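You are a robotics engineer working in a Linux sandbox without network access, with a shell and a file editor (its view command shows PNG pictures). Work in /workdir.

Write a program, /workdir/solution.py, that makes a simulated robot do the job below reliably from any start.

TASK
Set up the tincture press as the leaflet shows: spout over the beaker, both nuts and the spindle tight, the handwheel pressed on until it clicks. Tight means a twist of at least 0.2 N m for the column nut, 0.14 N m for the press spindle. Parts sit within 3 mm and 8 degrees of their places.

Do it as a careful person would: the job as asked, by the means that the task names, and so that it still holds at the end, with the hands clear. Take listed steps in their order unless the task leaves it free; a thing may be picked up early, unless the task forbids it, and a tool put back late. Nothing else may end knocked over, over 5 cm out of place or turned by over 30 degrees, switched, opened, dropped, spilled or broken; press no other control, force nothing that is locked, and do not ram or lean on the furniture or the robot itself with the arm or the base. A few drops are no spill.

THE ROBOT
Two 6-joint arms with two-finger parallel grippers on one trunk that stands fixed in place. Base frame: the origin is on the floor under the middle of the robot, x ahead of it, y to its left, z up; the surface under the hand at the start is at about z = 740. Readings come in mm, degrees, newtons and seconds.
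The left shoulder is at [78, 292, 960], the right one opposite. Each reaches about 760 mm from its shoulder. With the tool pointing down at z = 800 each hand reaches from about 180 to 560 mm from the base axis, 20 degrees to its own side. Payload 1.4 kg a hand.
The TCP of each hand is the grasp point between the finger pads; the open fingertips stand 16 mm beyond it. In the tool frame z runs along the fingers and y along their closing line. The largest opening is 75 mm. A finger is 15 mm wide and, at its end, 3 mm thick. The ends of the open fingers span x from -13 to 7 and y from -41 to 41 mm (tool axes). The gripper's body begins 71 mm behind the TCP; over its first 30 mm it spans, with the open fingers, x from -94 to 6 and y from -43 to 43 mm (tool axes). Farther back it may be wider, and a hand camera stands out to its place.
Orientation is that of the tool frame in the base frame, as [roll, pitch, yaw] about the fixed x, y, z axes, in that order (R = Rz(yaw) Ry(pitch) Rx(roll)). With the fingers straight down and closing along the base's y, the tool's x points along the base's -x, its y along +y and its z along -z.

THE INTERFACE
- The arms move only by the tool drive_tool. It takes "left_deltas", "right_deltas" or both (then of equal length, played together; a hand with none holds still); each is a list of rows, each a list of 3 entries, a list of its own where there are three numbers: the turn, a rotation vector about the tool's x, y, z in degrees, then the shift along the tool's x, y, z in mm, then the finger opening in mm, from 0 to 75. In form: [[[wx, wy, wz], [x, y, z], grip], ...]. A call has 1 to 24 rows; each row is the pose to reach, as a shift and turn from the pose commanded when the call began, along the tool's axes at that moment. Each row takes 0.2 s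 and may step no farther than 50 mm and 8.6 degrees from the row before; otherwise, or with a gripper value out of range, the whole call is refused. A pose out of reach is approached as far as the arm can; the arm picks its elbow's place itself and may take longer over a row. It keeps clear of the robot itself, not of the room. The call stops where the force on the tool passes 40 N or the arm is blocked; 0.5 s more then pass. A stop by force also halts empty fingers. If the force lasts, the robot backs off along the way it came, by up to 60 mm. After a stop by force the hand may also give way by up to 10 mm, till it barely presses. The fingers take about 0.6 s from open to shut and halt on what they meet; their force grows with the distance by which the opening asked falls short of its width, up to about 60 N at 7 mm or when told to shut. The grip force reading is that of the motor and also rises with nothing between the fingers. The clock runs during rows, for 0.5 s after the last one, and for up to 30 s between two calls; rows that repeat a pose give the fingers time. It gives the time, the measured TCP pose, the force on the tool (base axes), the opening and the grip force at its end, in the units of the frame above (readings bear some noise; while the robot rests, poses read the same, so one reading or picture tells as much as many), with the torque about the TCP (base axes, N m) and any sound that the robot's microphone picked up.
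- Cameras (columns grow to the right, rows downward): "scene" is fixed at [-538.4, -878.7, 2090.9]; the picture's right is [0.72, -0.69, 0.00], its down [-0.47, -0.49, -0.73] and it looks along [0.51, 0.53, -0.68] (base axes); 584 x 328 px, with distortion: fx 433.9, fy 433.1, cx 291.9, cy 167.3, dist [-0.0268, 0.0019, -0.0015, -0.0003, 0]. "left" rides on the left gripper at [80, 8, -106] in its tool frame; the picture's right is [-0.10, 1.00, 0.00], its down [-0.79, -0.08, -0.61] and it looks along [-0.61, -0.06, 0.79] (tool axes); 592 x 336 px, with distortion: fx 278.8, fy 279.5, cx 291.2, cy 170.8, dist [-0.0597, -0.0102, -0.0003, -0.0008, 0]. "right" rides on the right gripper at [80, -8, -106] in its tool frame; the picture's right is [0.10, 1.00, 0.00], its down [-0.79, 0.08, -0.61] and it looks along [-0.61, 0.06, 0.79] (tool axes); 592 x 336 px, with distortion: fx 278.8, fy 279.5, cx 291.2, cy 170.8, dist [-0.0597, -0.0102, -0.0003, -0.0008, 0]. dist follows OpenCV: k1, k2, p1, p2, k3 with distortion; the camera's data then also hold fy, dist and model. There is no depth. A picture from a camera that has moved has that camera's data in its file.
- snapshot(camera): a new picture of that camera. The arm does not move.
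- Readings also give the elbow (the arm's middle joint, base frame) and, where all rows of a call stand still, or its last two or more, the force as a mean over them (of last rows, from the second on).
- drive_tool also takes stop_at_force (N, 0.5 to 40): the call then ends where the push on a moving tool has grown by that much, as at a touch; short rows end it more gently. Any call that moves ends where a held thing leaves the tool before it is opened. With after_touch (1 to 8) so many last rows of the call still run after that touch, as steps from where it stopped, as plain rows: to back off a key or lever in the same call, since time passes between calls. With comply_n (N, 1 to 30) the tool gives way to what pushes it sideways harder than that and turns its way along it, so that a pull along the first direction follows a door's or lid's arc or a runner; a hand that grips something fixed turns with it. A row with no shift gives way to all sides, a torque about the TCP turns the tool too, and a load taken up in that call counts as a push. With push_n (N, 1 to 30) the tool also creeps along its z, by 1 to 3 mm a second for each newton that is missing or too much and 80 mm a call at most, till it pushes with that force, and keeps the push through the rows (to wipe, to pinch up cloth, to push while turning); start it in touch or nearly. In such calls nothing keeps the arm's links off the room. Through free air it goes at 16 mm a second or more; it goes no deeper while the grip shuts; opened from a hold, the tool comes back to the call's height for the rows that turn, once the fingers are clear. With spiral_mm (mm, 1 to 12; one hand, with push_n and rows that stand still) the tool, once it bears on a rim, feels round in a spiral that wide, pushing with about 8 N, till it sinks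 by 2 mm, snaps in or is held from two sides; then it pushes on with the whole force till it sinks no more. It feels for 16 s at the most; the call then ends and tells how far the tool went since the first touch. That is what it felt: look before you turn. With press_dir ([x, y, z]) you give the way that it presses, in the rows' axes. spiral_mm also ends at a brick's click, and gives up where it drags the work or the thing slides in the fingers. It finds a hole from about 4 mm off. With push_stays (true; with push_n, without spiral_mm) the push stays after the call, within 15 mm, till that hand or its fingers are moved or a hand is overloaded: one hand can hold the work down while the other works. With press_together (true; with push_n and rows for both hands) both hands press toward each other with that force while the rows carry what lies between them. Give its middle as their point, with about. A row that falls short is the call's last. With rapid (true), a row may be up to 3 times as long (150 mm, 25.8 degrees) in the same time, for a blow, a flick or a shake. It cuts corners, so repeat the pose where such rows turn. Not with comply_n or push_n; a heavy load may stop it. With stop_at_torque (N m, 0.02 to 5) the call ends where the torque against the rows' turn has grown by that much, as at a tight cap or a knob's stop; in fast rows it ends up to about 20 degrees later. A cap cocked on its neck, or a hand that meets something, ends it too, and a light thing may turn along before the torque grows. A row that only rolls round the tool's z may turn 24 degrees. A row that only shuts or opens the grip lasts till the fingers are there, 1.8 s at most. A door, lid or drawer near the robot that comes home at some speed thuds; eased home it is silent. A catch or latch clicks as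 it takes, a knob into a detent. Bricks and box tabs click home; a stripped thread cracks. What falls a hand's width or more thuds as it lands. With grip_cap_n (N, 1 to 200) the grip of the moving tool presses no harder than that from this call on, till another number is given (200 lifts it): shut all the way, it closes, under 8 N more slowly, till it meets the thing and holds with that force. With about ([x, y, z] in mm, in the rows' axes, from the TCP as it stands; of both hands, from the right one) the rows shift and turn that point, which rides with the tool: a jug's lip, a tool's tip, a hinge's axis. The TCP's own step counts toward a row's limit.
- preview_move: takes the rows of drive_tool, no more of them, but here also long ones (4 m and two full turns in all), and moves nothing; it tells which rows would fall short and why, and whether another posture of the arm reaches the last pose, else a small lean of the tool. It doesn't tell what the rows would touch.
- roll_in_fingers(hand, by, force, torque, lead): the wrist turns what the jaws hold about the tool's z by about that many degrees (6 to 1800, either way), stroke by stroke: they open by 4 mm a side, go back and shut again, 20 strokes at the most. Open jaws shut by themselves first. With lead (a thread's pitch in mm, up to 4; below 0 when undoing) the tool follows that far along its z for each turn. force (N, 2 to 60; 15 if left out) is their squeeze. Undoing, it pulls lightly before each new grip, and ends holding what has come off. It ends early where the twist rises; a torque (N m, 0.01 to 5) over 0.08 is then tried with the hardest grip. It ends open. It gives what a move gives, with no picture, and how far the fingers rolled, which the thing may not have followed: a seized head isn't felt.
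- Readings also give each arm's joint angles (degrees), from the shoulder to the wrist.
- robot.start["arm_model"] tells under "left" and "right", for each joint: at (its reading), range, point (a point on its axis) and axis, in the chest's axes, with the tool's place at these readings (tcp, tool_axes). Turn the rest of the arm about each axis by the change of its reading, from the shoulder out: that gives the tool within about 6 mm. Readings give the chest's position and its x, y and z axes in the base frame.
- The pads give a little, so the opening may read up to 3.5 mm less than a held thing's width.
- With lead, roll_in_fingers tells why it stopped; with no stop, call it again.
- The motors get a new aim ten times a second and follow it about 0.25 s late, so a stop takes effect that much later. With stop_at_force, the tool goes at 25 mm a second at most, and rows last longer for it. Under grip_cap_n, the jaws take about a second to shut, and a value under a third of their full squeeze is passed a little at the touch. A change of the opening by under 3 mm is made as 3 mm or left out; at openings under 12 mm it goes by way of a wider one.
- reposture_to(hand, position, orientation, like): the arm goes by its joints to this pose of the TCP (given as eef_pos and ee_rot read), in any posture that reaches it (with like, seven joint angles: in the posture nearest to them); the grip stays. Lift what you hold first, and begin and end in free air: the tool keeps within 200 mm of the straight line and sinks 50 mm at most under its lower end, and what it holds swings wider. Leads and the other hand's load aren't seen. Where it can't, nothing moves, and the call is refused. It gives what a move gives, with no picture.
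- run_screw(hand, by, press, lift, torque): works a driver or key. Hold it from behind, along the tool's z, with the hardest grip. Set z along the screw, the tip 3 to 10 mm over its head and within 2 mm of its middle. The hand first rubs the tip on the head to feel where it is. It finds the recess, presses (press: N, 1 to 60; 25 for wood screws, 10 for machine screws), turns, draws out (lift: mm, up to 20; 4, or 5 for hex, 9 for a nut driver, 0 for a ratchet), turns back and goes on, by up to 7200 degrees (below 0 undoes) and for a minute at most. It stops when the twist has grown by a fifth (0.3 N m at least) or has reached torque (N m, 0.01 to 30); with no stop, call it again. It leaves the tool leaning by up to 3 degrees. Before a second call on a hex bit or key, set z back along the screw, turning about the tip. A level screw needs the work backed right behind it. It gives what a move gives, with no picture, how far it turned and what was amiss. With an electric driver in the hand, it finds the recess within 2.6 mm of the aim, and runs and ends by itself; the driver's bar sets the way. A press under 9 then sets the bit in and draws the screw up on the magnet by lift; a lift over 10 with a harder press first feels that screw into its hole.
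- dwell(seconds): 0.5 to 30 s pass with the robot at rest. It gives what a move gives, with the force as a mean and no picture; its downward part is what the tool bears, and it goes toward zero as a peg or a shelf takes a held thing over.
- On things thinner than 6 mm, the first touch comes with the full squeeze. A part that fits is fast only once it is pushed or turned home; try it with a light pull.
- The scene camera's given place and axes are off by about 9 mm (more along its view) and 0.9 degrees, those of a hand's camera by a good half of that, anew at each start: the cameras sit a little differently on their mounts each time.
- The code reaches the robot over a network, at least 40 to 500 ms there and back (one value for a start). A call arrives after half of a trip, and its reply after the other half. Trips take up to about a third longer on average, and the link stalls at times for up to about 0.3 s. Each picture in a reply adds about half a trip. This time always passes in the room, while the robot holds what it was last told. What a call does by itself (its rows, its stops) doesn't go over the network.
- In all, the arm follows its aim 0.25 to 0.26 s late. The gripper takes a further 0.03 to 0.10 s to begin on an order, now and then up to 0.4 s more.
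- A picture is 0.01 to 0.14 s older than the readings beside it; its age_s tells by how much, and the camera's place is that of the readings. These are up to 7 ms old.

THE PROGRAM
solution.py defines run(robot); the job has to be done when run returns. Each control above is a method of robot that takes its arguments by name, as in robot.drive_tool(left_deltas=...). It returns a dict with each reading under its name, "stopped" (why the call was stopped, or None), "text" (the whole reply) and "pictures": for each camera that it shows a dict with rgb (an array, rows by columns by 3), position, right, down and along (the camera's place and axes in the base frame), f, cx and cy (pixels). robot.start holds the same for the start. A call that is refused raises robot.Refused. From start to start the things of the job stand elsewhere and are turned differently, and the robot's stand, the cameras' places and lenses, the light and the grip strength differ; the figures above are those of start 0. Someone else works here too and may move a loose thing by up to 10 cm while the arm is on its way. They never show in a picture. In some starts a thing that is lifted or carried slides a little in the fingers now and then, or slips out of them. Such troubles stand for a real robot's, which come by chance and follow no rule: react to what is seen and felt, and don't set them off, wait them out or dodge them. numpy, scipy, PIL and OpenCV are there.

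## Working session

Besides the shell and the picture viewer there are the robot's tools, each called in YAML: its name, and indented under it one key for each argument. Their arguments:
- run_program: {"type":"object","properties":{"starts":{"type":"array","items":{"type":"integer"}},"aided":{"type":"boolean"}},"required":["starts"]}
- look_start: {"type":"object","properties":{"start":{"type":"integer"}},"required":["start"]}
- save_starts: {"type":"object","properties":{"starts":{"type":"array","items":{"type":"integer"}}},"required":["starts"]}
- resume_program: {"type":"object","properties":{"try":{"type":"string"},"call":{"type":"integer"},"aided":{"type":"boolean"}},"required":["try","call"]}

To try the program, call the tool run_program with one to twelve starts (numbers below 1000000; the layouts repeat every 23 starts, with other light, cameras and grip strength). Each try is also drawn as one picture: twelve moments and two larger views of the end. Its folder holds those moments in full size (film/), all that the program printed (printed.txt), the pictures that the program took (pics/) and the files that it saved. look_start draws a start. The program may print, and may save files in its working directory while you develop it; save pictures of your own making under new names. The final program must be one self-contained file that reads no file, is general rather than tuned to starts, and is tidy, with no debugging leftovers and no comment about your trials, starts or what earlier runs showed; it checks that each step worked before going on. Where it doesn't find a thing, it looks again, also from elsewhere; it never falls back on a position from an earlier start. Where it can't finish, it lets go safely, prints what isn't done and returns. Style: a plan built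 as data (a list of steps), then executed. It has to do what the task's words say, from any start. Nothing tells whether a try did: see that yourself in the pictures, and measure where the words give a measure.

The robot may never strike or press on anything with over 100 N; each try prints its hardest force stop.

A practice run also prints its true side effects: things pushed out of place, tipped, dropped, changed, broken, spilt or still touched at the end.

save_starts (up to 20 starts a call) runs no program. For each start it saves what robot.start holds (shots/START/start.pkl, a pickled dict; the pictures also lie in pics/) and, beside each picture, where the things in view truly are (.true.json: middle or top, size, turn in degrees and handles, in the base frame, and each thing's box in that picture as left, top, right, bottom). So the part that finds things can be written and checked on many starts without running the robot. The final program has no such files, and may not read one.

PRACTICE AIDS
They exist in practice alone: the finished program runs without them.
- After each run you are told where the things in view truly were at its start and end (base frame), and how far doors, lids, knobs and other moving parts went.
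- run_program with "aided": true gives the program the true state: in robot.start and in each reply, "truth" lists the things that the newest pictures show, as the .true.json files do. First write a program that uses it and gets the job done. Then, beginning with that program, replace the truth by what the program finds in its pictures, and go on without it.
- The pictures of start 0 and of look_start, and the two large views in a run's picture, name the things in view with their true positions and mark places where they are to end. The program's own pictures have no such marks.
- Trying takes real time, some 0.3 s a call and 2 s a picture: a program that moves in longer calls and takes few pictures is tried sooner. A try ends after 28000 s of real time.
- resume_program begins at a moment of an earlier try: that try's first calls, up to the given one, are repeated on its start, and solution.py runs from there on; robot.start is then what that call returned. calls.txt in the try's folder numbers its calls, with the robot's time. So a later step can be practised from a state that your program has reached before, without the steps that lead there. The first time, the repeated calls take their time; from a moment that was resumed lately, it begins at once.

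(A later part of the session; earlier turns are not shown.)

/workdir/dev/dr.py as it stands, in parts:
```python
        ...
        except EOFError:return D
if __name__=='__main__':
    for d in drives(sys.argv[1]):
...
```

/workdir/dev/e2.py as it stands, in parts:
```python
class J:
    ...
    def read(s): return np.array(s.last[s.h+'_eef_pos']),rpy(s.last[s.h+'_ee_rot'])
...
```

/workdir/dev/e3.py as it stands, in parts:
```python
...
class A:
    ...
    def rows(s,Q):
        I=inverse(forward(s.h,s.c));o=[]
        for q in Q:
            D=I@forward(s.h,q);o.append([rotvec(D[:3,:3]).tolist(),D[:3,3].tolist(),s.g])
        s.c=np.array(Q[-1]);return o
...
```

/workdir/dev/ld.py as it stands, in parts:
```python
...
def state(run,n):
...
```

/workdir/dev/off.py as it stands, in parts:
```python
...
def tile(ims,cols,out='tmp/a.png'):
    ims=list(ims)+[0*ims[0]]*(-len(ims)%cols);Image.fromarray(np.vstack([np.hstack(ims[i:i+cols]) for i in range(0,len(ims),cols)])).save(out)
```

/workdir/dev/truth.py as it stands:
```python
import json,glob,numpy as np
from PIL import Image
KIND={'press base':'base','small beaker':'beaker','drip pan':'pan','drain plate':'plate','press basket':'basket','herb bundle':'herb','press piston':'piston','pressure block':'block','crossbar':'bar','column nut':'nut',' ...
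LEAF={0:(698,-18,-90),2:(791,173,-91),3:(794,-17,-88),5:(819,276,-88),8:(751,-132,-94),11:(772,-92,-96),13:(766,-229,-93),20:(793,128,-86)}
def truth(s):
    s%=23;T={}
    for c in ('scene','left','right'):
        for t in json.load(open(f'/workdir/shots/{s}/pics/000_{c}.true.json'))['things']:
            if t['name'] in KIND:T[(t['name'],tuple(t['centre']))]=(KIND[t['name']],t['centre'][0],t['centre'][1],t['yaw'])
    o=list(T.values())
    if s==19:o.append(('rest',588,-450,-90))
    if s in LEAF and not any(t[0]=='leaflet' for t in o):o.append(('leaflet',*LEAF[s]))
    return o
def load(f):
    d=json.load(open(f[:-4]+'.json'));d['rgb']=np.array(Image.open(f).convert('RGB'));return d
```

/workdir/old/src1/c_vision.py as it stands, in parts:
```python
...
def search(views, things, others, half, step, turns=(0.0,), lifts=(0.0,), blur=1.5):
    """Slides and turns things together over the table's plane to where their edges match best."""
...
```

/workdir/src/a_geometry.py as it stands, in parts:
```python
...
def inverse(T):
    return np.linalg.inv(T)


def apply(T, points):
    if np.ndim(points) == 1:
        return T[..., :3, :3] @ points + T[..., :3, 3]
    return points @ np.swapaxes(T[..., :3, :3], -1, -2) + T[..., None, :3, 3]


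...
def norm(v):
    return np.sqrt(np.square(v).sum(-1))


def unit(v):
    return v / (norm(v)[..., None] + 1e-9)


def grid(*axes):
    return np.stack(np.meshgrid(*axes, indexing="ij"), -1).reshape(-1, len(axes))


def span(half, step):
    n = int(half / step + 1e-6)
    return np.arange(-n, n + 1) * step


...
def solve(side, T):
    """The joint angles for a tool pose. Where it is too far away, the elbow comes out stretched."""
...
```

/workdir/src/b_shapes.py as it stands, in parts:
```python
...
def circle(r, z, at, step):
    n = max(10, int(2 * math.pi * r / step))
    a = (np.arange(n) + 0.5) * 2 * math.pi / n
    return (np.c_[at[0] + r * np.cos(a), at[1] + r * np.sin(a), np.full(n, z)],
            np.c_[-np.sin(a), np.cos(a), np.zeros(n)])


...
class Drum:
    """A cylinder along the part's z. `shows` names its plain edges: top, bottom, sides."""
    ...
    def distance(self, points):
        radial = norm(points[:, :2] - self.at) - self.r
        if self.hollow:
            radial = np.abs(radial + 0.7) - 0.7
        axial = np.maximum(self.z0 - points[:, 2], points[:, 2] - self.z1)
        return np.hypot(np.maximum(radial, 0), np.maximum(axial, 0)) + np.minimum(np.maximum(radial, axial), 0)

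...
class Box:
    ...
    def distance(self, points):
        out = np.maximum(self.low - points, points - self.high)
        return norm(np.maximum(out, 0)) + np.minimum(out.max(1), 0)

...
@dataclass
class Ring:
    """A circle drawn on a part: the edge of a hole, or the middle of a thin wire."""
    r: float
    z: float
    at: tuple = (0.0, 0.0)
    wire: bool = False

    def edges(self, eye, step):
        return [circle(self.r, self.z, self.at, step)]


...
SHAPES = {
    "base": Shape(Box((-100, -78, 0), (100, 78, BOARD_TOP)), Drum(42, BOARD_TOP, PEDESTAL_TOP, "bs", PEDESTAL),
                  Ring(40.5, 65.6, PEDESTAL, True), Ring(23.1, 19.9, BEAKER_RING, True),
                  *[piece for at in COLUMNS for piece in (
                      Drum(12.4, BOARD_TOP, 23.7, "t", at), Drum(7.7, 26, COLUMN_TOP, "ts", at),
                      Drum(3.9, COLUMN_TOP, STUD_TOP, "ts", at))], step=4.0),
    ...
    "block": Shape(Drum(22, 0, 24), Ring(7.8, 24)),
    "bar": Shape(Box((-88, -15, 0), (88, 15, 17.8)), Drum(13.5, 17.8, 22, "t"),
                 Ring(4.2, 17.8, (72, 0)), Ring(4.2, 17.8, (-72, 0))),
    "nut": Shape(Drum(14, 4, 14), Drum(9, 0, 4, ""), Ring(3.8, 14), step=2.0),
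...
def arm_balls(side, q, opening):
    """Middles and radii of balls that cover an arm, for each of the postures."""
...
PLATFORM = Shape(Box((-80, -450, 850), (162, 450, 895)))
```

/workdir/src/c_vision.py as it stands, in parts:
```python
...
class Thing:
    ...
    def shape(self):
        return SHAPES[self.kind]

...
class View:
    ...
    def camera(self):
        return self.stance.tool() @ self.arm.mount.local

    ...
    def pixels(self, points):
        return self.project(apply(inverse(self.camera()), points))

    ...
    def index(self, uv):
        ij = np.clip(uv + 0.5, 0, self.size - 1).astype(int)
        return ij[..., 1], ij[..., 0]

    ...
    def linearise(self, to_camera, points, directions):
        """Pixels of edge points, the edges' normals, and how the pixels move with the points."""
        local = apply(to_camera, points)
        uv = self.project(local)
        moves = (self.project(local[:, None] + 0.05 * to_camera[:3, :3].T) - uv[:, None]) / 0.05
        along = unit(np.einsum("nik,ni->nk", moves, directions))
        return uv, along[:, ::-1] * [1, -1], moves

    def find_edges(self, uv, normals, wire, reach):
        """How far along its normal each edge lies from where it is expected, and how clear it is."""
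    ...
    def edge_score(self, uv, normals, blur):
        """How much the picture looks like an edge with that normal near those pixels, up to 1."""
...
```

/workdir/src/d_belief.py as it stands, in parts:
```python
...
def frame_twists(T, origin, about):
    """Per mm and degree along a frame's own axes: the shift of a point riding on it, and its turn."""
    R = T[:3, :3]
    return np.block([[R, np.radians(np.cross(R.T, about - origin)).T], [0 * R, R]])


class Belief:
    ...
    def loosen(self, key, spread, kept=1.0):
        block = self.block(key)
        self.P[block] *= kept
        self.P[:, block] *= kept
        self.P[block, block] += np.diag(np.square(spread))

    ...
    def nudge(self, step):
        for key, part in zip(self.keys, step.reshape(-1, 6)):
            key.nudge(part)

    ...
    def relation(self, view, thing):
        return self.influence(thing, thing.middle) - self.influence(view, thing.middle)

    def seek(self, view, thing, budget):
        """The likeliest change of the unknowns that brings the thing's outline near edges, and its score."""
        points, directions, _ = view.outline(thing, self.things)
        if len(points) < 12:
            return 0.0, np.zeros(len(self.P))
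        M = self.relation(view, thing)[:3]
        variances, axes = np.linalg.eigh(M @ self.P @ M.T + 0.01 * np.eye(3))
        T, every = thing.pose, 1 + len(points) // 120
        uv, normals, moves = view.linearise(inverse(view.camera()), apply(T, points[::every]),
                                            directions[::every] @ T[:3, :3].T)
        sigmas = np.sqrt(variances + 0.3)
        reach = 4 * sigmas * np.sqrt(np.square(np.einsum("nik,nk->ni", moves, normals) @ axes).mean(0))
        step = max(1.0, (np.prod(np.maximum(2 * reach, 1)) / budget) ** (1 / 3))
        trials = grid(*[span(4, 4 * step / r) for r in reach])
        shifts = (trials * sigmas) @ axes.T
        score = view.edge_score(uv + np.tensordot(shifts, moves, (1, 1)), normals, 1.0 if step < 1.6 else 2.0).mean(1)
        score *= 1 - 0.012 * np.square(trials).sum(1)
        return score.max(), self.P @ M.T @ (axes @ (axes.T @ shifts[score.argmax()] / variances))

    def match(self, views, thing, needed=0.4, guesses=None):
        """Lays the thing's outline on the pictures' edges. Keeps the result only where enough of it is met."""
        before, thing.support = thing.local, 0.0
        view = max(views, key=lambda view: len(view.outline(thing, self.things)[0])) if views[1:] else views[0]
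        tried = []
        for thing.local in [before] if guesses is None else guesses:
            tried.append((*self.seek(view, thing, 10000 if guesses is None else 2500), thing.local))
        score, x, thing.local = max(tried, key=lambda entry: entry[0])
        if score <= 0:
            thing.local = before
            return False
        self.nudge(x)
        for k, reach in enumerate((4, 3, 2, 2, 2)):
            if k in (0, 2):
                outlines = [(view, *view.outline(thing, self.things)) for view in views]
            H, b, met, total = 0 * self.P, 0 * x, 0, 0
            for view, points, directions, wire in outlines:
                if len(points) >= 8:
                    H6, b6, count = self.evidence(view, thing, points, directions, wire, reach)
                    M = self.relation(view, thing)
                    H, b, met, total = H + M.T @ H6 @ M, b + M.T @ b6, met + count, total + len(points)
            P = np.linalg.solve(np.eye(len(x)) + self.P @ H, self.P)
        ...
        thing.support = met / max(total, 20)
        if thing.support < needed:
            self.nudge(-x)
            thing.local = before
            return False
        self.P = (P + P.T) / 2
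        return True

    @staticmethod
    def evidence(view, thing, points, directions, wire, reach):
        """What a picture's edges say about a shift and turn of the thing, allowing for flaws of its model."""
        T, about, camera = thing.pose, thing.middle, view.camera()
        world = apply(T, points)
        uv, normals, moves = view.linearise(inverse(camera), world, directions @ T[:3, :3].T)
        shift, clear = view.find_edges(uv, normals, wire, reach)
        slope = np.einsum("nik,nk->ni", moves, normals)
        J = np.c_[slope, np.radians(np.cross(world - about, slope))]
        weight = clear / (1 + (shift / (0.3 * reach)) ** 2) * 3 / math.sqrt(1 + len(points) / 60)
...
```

run_program:
  starts: [3]
  aided: true

```text
start 3: the program ran to its end; ended at 57 s after 122 calls; force stops 0; side effects: none; picture: runs/015_start3/film.png
truly, at the start (base frame, mm): press base middle [547.0, 18.0, 842.0], turned 20.0 degrees; small beaker middle [651.0, -156.0, 760.0], turned -12.0 degrees; drip pan middle [316.0, 167.0, 751.0], turned 162.0 degrees; drain plate middle [304.0, -59.0, 745.0], turned -176.0 degrees; press basket middle [534.0, 318.0, 775.0], turned 159.0 degrees; herb bundle middle [617.0, 270.0, 764.0], turned -10.0 degrees; press piston middle [348.0, 337.0, 755.0], turned 60.0 degrees; pressure block middle [512.0, 226.0, 752.0], turned 28.0 degrees; crossbar middle [689.0, -333.0, 751.0], turned 56.0 degrees; column nut middle [519.0, -170.0, 747.0], turned -107.0 degrees; column nut middle [372.0, -65.0, 747.0], turned 80.0 degrees; press spindle middle [400.0, -153.0, 751.0], turned 163.0 degrees; handwheel middle [313.0, -307.0, 749.0], turned -81.0 degrees; screw rest middle [488.0, -350.0, 757.0],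 turned -90.0 degrees
truly, at the end (base frame, mm): press base middle [547.0, 18.0, 842.0], turned 20.0 degrees; small beaker middle [651.0, -156.0, 760.0], turned -12.0 degrees; drip pan middle [316.0, 167.0, 751.0], turned 162.0 degrees; drain plate middle [304.0, -59.0, 745.0], turned -176.0 degrees; press basket middle [534.0, 318.0, 775.0], turned 159.0 degrees; herb bundle middle [617.0, 270.0, 764.0], turned -10.0 degrees; press piston middle [348.0, 337.0, 755.0], turned 60.0 degrees; pressure block middle [512.0, 226.0, 752.0], turned 28.0 degrees; crossbar middle [689.0, -333.0, 751.0], turned 56.0 degrees; column nut middle [519.0, -170.0, 747.0], turned -107.0 degrees; column nut middle [372.0, -65.0, 747.0], turned 80.0 degrees; press spindle middle [400.0, -153.0, 751.0], turned 163.0 degrees; handwheel middle [313.0, -307.0, 749.0], turned -81.0 degrees; screw rest middle [488.0, -350.0, 757.0], turned -90.0 degrees; cleaning cloth middle [483.0, -742.0, 921.0], its own corners [[413.0, -664.0, 913.0], [409.0, -674.0, 919.0], [394.0, -682.0, 922.0], [418.0, -663.0, 929.0]], 27% lying open
```

```bash
cd /workdir; cat runs/015_start3/notes.txt | tail -5; python - <<'E'
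import pickle
L=pickle.load(open('runs/015_start3/log.pkl','rb'))
print(len(L),L[0]['rep'].keys())
for i in (0,1,30,80,81,90):print(i,L[i]['text'][:700],'\n')
E
```

```text
115 dict_keys(['stopped', 'every row is in reach'])
0 every row is in reach 

1 every row is in reach 

30 every row is in reach 

80 every row is in reach 

81 right hand would fall short: row 24 (row 24: the arm would meet the robot's body; short by 5.0 mm and 0.0 degrees; no clear posture reaches the last pose from here; it does with the tool turned by [-8.0, 12.0, 2.0] degrees about the base axes) 

90 right hand would fall short: row 19, 20, 21, 22, 23, 24 (row 19: the arm would meet the robot's body; short by 7.0 mm and 0.0 degrees; no clear posture reaches the last pose from here; it does with the tool turned by [-1.0, 29.0, 6.0] degrees about the base axes) 
```

```bash
cd /workdir; cat > tmp/t7.py <<'E'
import sys,re;sys.path.insert(0,'dev')
from off import *
L=pickle.load(open('runs/015_start3/log.pkl','rb'));o=[];why=set()
for d in L:
    m=re.search(r'short: row (\d+).*?: (the arm[^;]*|[^;]*);',d['text']);k=int(m.group(1))-1 if m else 23;q=d['Q'][k];b,rb=arm_balls('right',q,d['grip'])
    if m:why.add(m.group(2))
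    if d['kind']=='arm':
        a,ra=arm_balls('left',d['left'],d['op']);g=norm(b[:,None]-a)-ra-rb[:,None];i,j=np.unravel_index(g.argmin(),g.shape);o.append(f"{'X' if m else 'ok'}{g.min():.0f}({i if i<15 else i-len(b)},{j if j<15 else j-len(a)})")
    else:
        g=SHAPES and PLATFORM.distance(b[6:])-rb[6:];i=g.argmin()+6;o.append(f"B{'X' if m else 'ok'}{g.min():.0f}({i if i<15 else i-len(b)},y{b[i,1]:.0f},z{b[i,2]:.0f})")
print(' '.join(o));print(why)
E
python tmp/t7.py
```

```text
ok19(-221,1) ok-5(-11,9) X11(-11,-75) ok4(-11,-1) ok-15(-10,-11) ok-2(-10,-1) X26(12,-11) ok-6(-11,-7) X1(-10,-199) ok-6(-10,-7) X20(-4,-11) ok-6(-10,-11) X-1(-5,-11) X4(-10,-5) ok-8(-10,-206) X-7(-10,-123) ok-7(-10,-7) ok-6(-10,-9) X-7(-10,-81) X-2(-10,-24) X2(-10,-206) ok-10(-198,-11) ok-14(-10,-206) ok-1(-11,-1) ok1(-179,-1) X26(-4,-224) X26(-10,-216) X15(-4,-247) X42(-4,-11) ok-10(-10,-10) ok-11(-10,-11) ok6(-11,9) X33(-10,-243) X33(-4,-11) X-11(-5,-10) ok-14(-224,-11) X26(12,-11) X23(-10,-248) X16(12,-11) X38(12,-11) ok-5(-10,-10) X-7(-10,-254) X11(-10,-224) ok-6(-10,-11) X29(-4,-11) ok-5(-10,-10) ok-9(-11,-11) X24(-4,-11) ok-6(-11,-11) X15(-4,-11) X1(-10,-1) ok-6(-10,-3) ok-9(-10,-4) ok-12(-160,-2) ok-10(-199,-1) X1(-6,-1) ok-6(-204,-1) X5(-5,-1) ok-14(-10,-1) X-12(-4,-1) ok-10(-11,-67) ok-9(-10,-1) X2(-159,-1) ok-8(-10,-7) ok-15(-223,-1) ok-17(-159,-1) ok-5(-10,-2) ok-10(-10,-1) ok-11(-10,-1) X-9(-221,-7) ok-2(-11,9) ok-13(-157,-1) ok15(-89,-1) ok4(-198,-1) X6(-11,-4) Bok-13(-1,y-446,z916) BX-7(-67,y-354,z861) BX-16(-1,y-115,z837) BX-0(-159,y-143,z873) Bok-21(-1,y-71,z908) Bok0(-41,y-149,z891) BX-9(-67,y-412,z870) BX-9(-1,y-407,z831) BX-30(-1,y120,z858) BX-12(-1,y-325,z882) BX11(-5,y-427,z884) Bok-50(-1,y-187,z879) BX-13(-1,y-332,z916) Bok-39(-1,y-263,z879) Bok-36(-1,y-149,z866) BX-18(-12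,y-339,z874) BX-13(-41,y-224,z883) BX-9(-38,y-395,z885) BX-4(-159,y-227,z856) Bok-7(-1,y-261,z922) BX-29(-1,y-60,z865) BX-26(-1,y-309,z874) Bok-5(-19,y-419,z868) BX-21(-43,y-402,z873) BX15(-10,y-89,z871) BX-16(-1,y-200,z864) BX-6(-60,y-81,z885) BX-21(-1,y92,z843) Bok-8(-43,y-127,z890) BX-18(-4,y-75,z913) Bok-11(-1,y-324,z918) BX-5(-4,y-84,z904) Bok-38(-1,y-120,z891) BX-50(-1,y-176,z866) BX-36(-1,y-323,z867) BX-9(-84,y-62,z853) Bok-15(-67,y-432,z881) Bok-56(-1,y-380,z873) BX-1(-25,y-339,z877) BX-6(-1,y-253,z891)
{"the arm would meet the robot's body", 'the arm would meet the other arm'}
```

```bash
cd /workdir; python - <<'E'
p='src/d_belief.py';s=open(p).read()
a=s.index('    def seek(');b=s.index('    @staticmethod\n    def evidence')
s=s[:a]+'''    def seek(self, view, thing, budget):
        """The likeliest change of the unknowns that brings the thing's outline near edges, and its score."""
        points, directions, _ = view.outline(thing, self.things)
        if len(points) < 14:
            return 0.0, np.zeros(len(self.P))
        T, every, M = thing.pose, 1 + len(points) // 130, self.relation(view, thing)
        world = apply(T, points[::every])
        uv, normals, moves = view.linearise(inverse(view.camera()), world, directions[::every] @ T[:3, :3].T)
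        moves = np.concatenate([moves, np.radians(np.cross((world - thing.middle)[..., None], moves, axis=1))], 1)
        root = np.linalg.cholesky(M @ self.P @ M.T + np.diag([0.3, 0.3, 0.3, 0.01, 0.01, 0.01]))
        _, sizes, axes = np.linalg.svd(np.einsum("nik,nk->ni", moves, normals) @ root, full_matrices=False)
        reach, step = 3.5 * sizes / math.sqrt(len(uv)), 1.0
        while np.prod(1 + 2 * np.floor(reach / step)) > budget:
            step *= 1.1
        trials = grid(*[span(3.5, 3.5 * step / r) for r in reach + 1e-9])
        trials = trials[norm(trials) < 4.5]
        motions = (trials @ axes @ root.T).astype(np.float32)
        shifts = np.tensordot(motions, moves.astype(np.float32), (1, 1))
        score = view.edge_score(uv.astype(np.float32) + shifts, normals, 1.0 if step < 1.7 else 2.0).mean(1)
        score *= 1 - 0.012 * np.square(trials).sum(1)
        return score.max(), self.P @ M.T @ np.linalg.solve(root @ root.T, motions[score.argmax()])

    def match(self, view, thing, needed=0.4, guesses=None):
        """Lays the thing's outline on a picture's edges. Keeps the result where enough of it is met; tells how much."""
        before, tried = thing.local, []
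        for thing.local in [before] if guesses is None else guesses:
            tried.append((*self.seek(view, thing, 12000 if guesses is None else 3000), thing.local))
        score, x, thing.local = max(tried, key=lambda entry: entry[0])
        if score <= 0:
            thing.local = before
            return 0.0
        self.nudge(x)
        for k, reach in enumerate((3, 3, 2, 2)):
            if k in (0, 2):
                outline = view.outline(thing, self.things)
            if len(outline[0]) < 8:
                support = 0.0
                break
            H, b, met = self.evidence(view, thing, *outline, reach)
            M = self.relation(view, thing)
            gain = self.P @ M.T @ inverse(np.eye(6) + H @ M @ self.P @ M.T)
            step = gain @ (b + H @ M @ x) - x
            self.nudge(step)
            x += step
            support = met / max(len(outline[0]), 24)
        if support < needed:
            self.nudge(-x)
            thing.local = before
        else:
            P = self.P - gain @ H @ M @ self.P
            self.P = (P + P.T) / 2
        return support

    def let_slip(self, thing, amount=1.0):
        """A held thing may have slid and swung between the pads."""
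        B = inverse(frame_twists(thing.local, apply(thing.local, thing.shape.middle), np.zeros(3)))
        block = self.block(thing)
        self.P[block, block] += amount ** 2 * B @ np.diag(np.square([0.6, 0.1, 0.6, 0.3, 1.5, 0.3])) @ B.T

'''+s[b:]
open(p,'w').write(s)

p='src/b_shapes.py';s=open(p).read()
s=s.replace('''class Ring:
    """A circle drawn on a part: the edge of a hole, or the middle of a thin wire."""
    r: float
    z: float
    at: tuple = (0.0, 0.0)
    wire: bool = False

    def edges(self, eye, step):
        return [circle(self.r, self.z, self.at, step)]''','''class Ring:
    """A circle drawn on a part: the edge of a hole, or the middle of a thin wire."""
    r: float
    z: float
    at: tuple = (0.0, 0.0)
    wire: bool = False

    def edges(self, eye, step):
        return [circle(self.r, self.z, self.at, min(step, self.r / 3))]''')
s=s.replace('''Drum(13.5, 17.8, 22, "t"),
                 Ring(4.2, 17.8, (72, 0)), Ring(4.2, 17.8, (-72, 0))),''','''Drum(13.5, 17.8, 22, "tb"), Ring(8.0, 22),
                 Ring(4.2, 17.8, (72, 0)), Ring(4.2, 17.8, (-72, 0))),''')
open(p,'w').write(s)
E
cat > dev/fit.py <<'E'
# per-edge shape residuals from saved close views
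import sys;sys.path.insert(0,'dev')
from ld import *
def labelled(v,t,others):
    P,D,w=v.outline(t,others);eye=apply(inverse(t.pose),v.camera()[:3,3]);lab={}
    for i,pc in enumerate(t.shape.pieces):
        for j,(p,d) in enumerate(pc.edges(eye,t.shape.step)):
            kind='box' if isinstance(pc,Box) else 's' if abs(d[0,2])>.9 else f'z{p[0,2]:.1f}'
            for x in p:lab[x.tobytes()]=(i,kind)
    return P,D,w,[lab[x.tobytes()] for x in P]
def collect(runs,kind,far=270,cap=40):
    out=[]
    for run in runs:
        for f in sorted(glob.glob(f'runs/{run}/s[0-9]*.pkl')):
            d=pickle.load(open(f,'rb'));n=d['n']
            for i,(k,l,o,T) in enumerate(d['things']):
                if k!=kind:continue
                for j,(h,C,_) in enumerate(d['cams']):
                    p=apply(inverse(C),apply(T,SHAPES[k].middle))
                    if norm(p)<far and p[2]>.75*norm(p):out.append((run,n,i,j))
    rng=np.random.default_rng(0);rng.shuffle(out);return out[:cap]
def crop(v,t,others,size=260):
    P=v.outline(t,others)[0];uv=v.pixels(apply(t.pose,P));c=(uv.max(0)+uv.min(0))/2;h=(uv.max(0)-uv.min(0)).max()/2+8;S=size/2/h
    A=np.array([[-S,0,size/2+S*c[0]],[0,-S,size/2+S*c[1]]]);im=cv2.warpAffine((255*(v.rgb/255.)**.7).astype(np.uint8),A,(size,size),flags=cv2.INTER_CUBIC)
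    P,D,w=v.outline(t,others);T=t.pose;uv,n,m=v.linearise(inverse(v.camera()),apply(T,P),D@T[:3,:3].T);d,c=v.find_edges(uv,n,w,2)
    for p,ok in zip(uv@A[:,:2].T+A[:,2],(c>.2)&(np.abs(d)<1.2)):cv2.circle(im,tuple(p.round().astype(int).tolist()),1,(0,255,0) if ok else (255,0,0),-1)
    return im
def fit(runs,kind,far=270,cap=40,show=8,need=.45):
    keys={};rows=[];ims=[];stat={};sup=[]
    for run,n,i,j in collect(runs,kind,far,cap):
        B,V=state(run,n);v=V[j];t=B.things[i];B.loosen(t,(1,1,1,1,1,1));s=B.match(v,t,need)
        if s<need:continue
        sup.append(s)
        if len(ims)<show:ims.append(crop(v,t,B.things));cv2.putText(ims[-1],f'{run[1:3]}_{run[9:]}/{n}{v.arm.side[0]} {s:.2f}',(2,12),0,.4,(255,255,0),1)
        P,D,w,lab=labelled(v,t,B.things);T=t.pose;X=apply(T,P);uv,nn,m=v.linearise(inverse(v.camera()),X,D@T[:3,:3].T);d,c=v.find_edges(uv,nn,w,3);sl=np.einsum('nik,nk->ni',m,nn)
        J=np.c_[sl,np.radians(np.cross(X-t.middle,sl))];sl=sl@T[:3,:3];E=[]
        for k,(pi,kd) in enumerate(lab):
            st=stat.setdefault((pi,kd),[0,0]);st[0]+=1;st[1]+=(c[k]>.2)&(abs(d[k])<1.2)
            if kd=='box':continue
            pc=t.shape.pieces[pi];E.append((k,keys.setdefault((pi,kd,'r'),len(keys)),sl[k,:2]@unit(P[k,:2]-pc.at)))
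            if kd!='s':E.append((k,keys.setdefault((pi,kd,'z'),len(keys)),sl[k,2]))
        rows.append((J,E,d,c/(1+d*d)*4))
    H=np.eye(len(keys))*.5;b=np.zeros(len(keys))
    for J,E,d,w in rows:
        A=np.zeros((len(d),len(keys)))
        for k,c,x in E:A[k,c]=x
        Hp=J.T@(J*w[:,None])+np.diag([1,1,1,2,2,2.]);G=A.T@(J*w[:,None])@inverse(Hp);H+=A.T@(A*w[:,None])-G@(J*w[:,None]).T@A;b+=A.T@(w*d)-G@J.T@(w*d)
    x=np.linalg.solve(H,b);print(kind,len(rows),'support',np.round(np.percentile(sup,[10,50,90]),2) if sup else '')
    for (pi,kd),(a,g) in sorted(stat.items()):print('  ',pi,getattr(SHAPES[kind].pieces[pi],'r',''),kd,f'n{a/len(rows):.0f} met{g/a:.2f}',*[f'd{c}{x[keys[pi,kd,c]]:+.1f}' for c in 'rz' if (pi,kd,c) in keys])
    return ims
if __name__=='__main__':
    runs=[r[5:] for p in sys.argv[1].split(',') for r in sorted(glob.glob(f'runs/{p}*'))];ims=[]
    for k in sys.argv[3:]:
        o=fit(runs,k,far=420 if k=='base' else 270,show=int(sys.argv[2]));ims+=o+[np.zeros((260,260,3),np.uint8)]*(int(sys.argv[2])-len(o))
    tile(ims,5)
E
time python dev/fit.py 012,013,014 5 bar nut spindle base
```

```text
bar 31 support [0.63 0.73 0.87]
   0  box n122 met0.71
   1 13.5 z17.8 n13 met0.85 dr+0.3 dz+0.2
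   1 13.5 z22.0 n23 met0.79 dr+0.3 dz-0.0
   2 8.0 z22.0 n17 met0.67 dr+0.2 dz+0.1
   3 4.2 z17.8 n10 met0.71 dr+0.2 dz+0.0
   4 4.2 z17.8 n16 met0.87 dr-0.0 dz+0.0
nut 16 support [0.77 0.88 0.94]
   0 14 s n5 met0.85 dr-0.0
   0 14 z14.0 n36 met0.88 dr-0.2 dz-0.1
   0 14 z4.0 n14 met0.85 dr-0.1 dz+0.0
   2 3.8 z14.0 n18 met0.88 dr+0.2 dz-0.0
spindle 13 support [0.51 0.56 0.62]
   0 6.5 s n33 met0.57 dr+0.1
   0 6.5 z0.0 n13 met0.04 dr+0.1 dz-0.0
   1 13 s n5 met0.71 dr+0.1
   1 13 z58.0 n19 met0.68 dr-0.1 dz-0.0
   1 13 z73.0 n17 met0.78 dr+0.1 dz-0.4
   2 4 s n5 met0.53 dr-0.2
   2 4 z85.0 n8 met0.52 dr-0.5 dz-0.5
base 38 support [0.74 0.83 1.  ]
   0  box n72 met0.88
   1 42 s n7 met0.67 dr-0.1
   1 42 z18.0 n6 met0.37 dr+0.1 dz+0.3
   2 40.5 z65.6 n24 met0.83 dr+0.1 dz+0.2
   3 23.1 z19.9 n6 met0.66 dr+0.2 dz+0.2
   4 12.4 z23.7 n4 met0.93 dr-0.2 dz+0.2
   5 7.7 s n34 met0.84 dr+0.1
   5 7.7 z178.5 n2 met0.58 dr+0.0 dz+0.1
   6 3.9 s n3 met0.73 dr-0.1
   6 3.9 z205.0 n3 met0.50 dr-0.5 dz-0.1
   7 12.4 z23.7 n3 met0.99 dr-0.2 dz+0.1
   8 7.7 s n22 met0.75 dr+0.0
   8 7.7 z178.5 n2 met0.54 dr+0.1 dz-0.1
   9 3.9 s n3 met0.77 dr-0.1
   9 3.9 z205.0 n2 met0.68 dr-0.1 dz-0.2
real	0m10.504s
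user	0m18.732s
sys	0m1.119s
```

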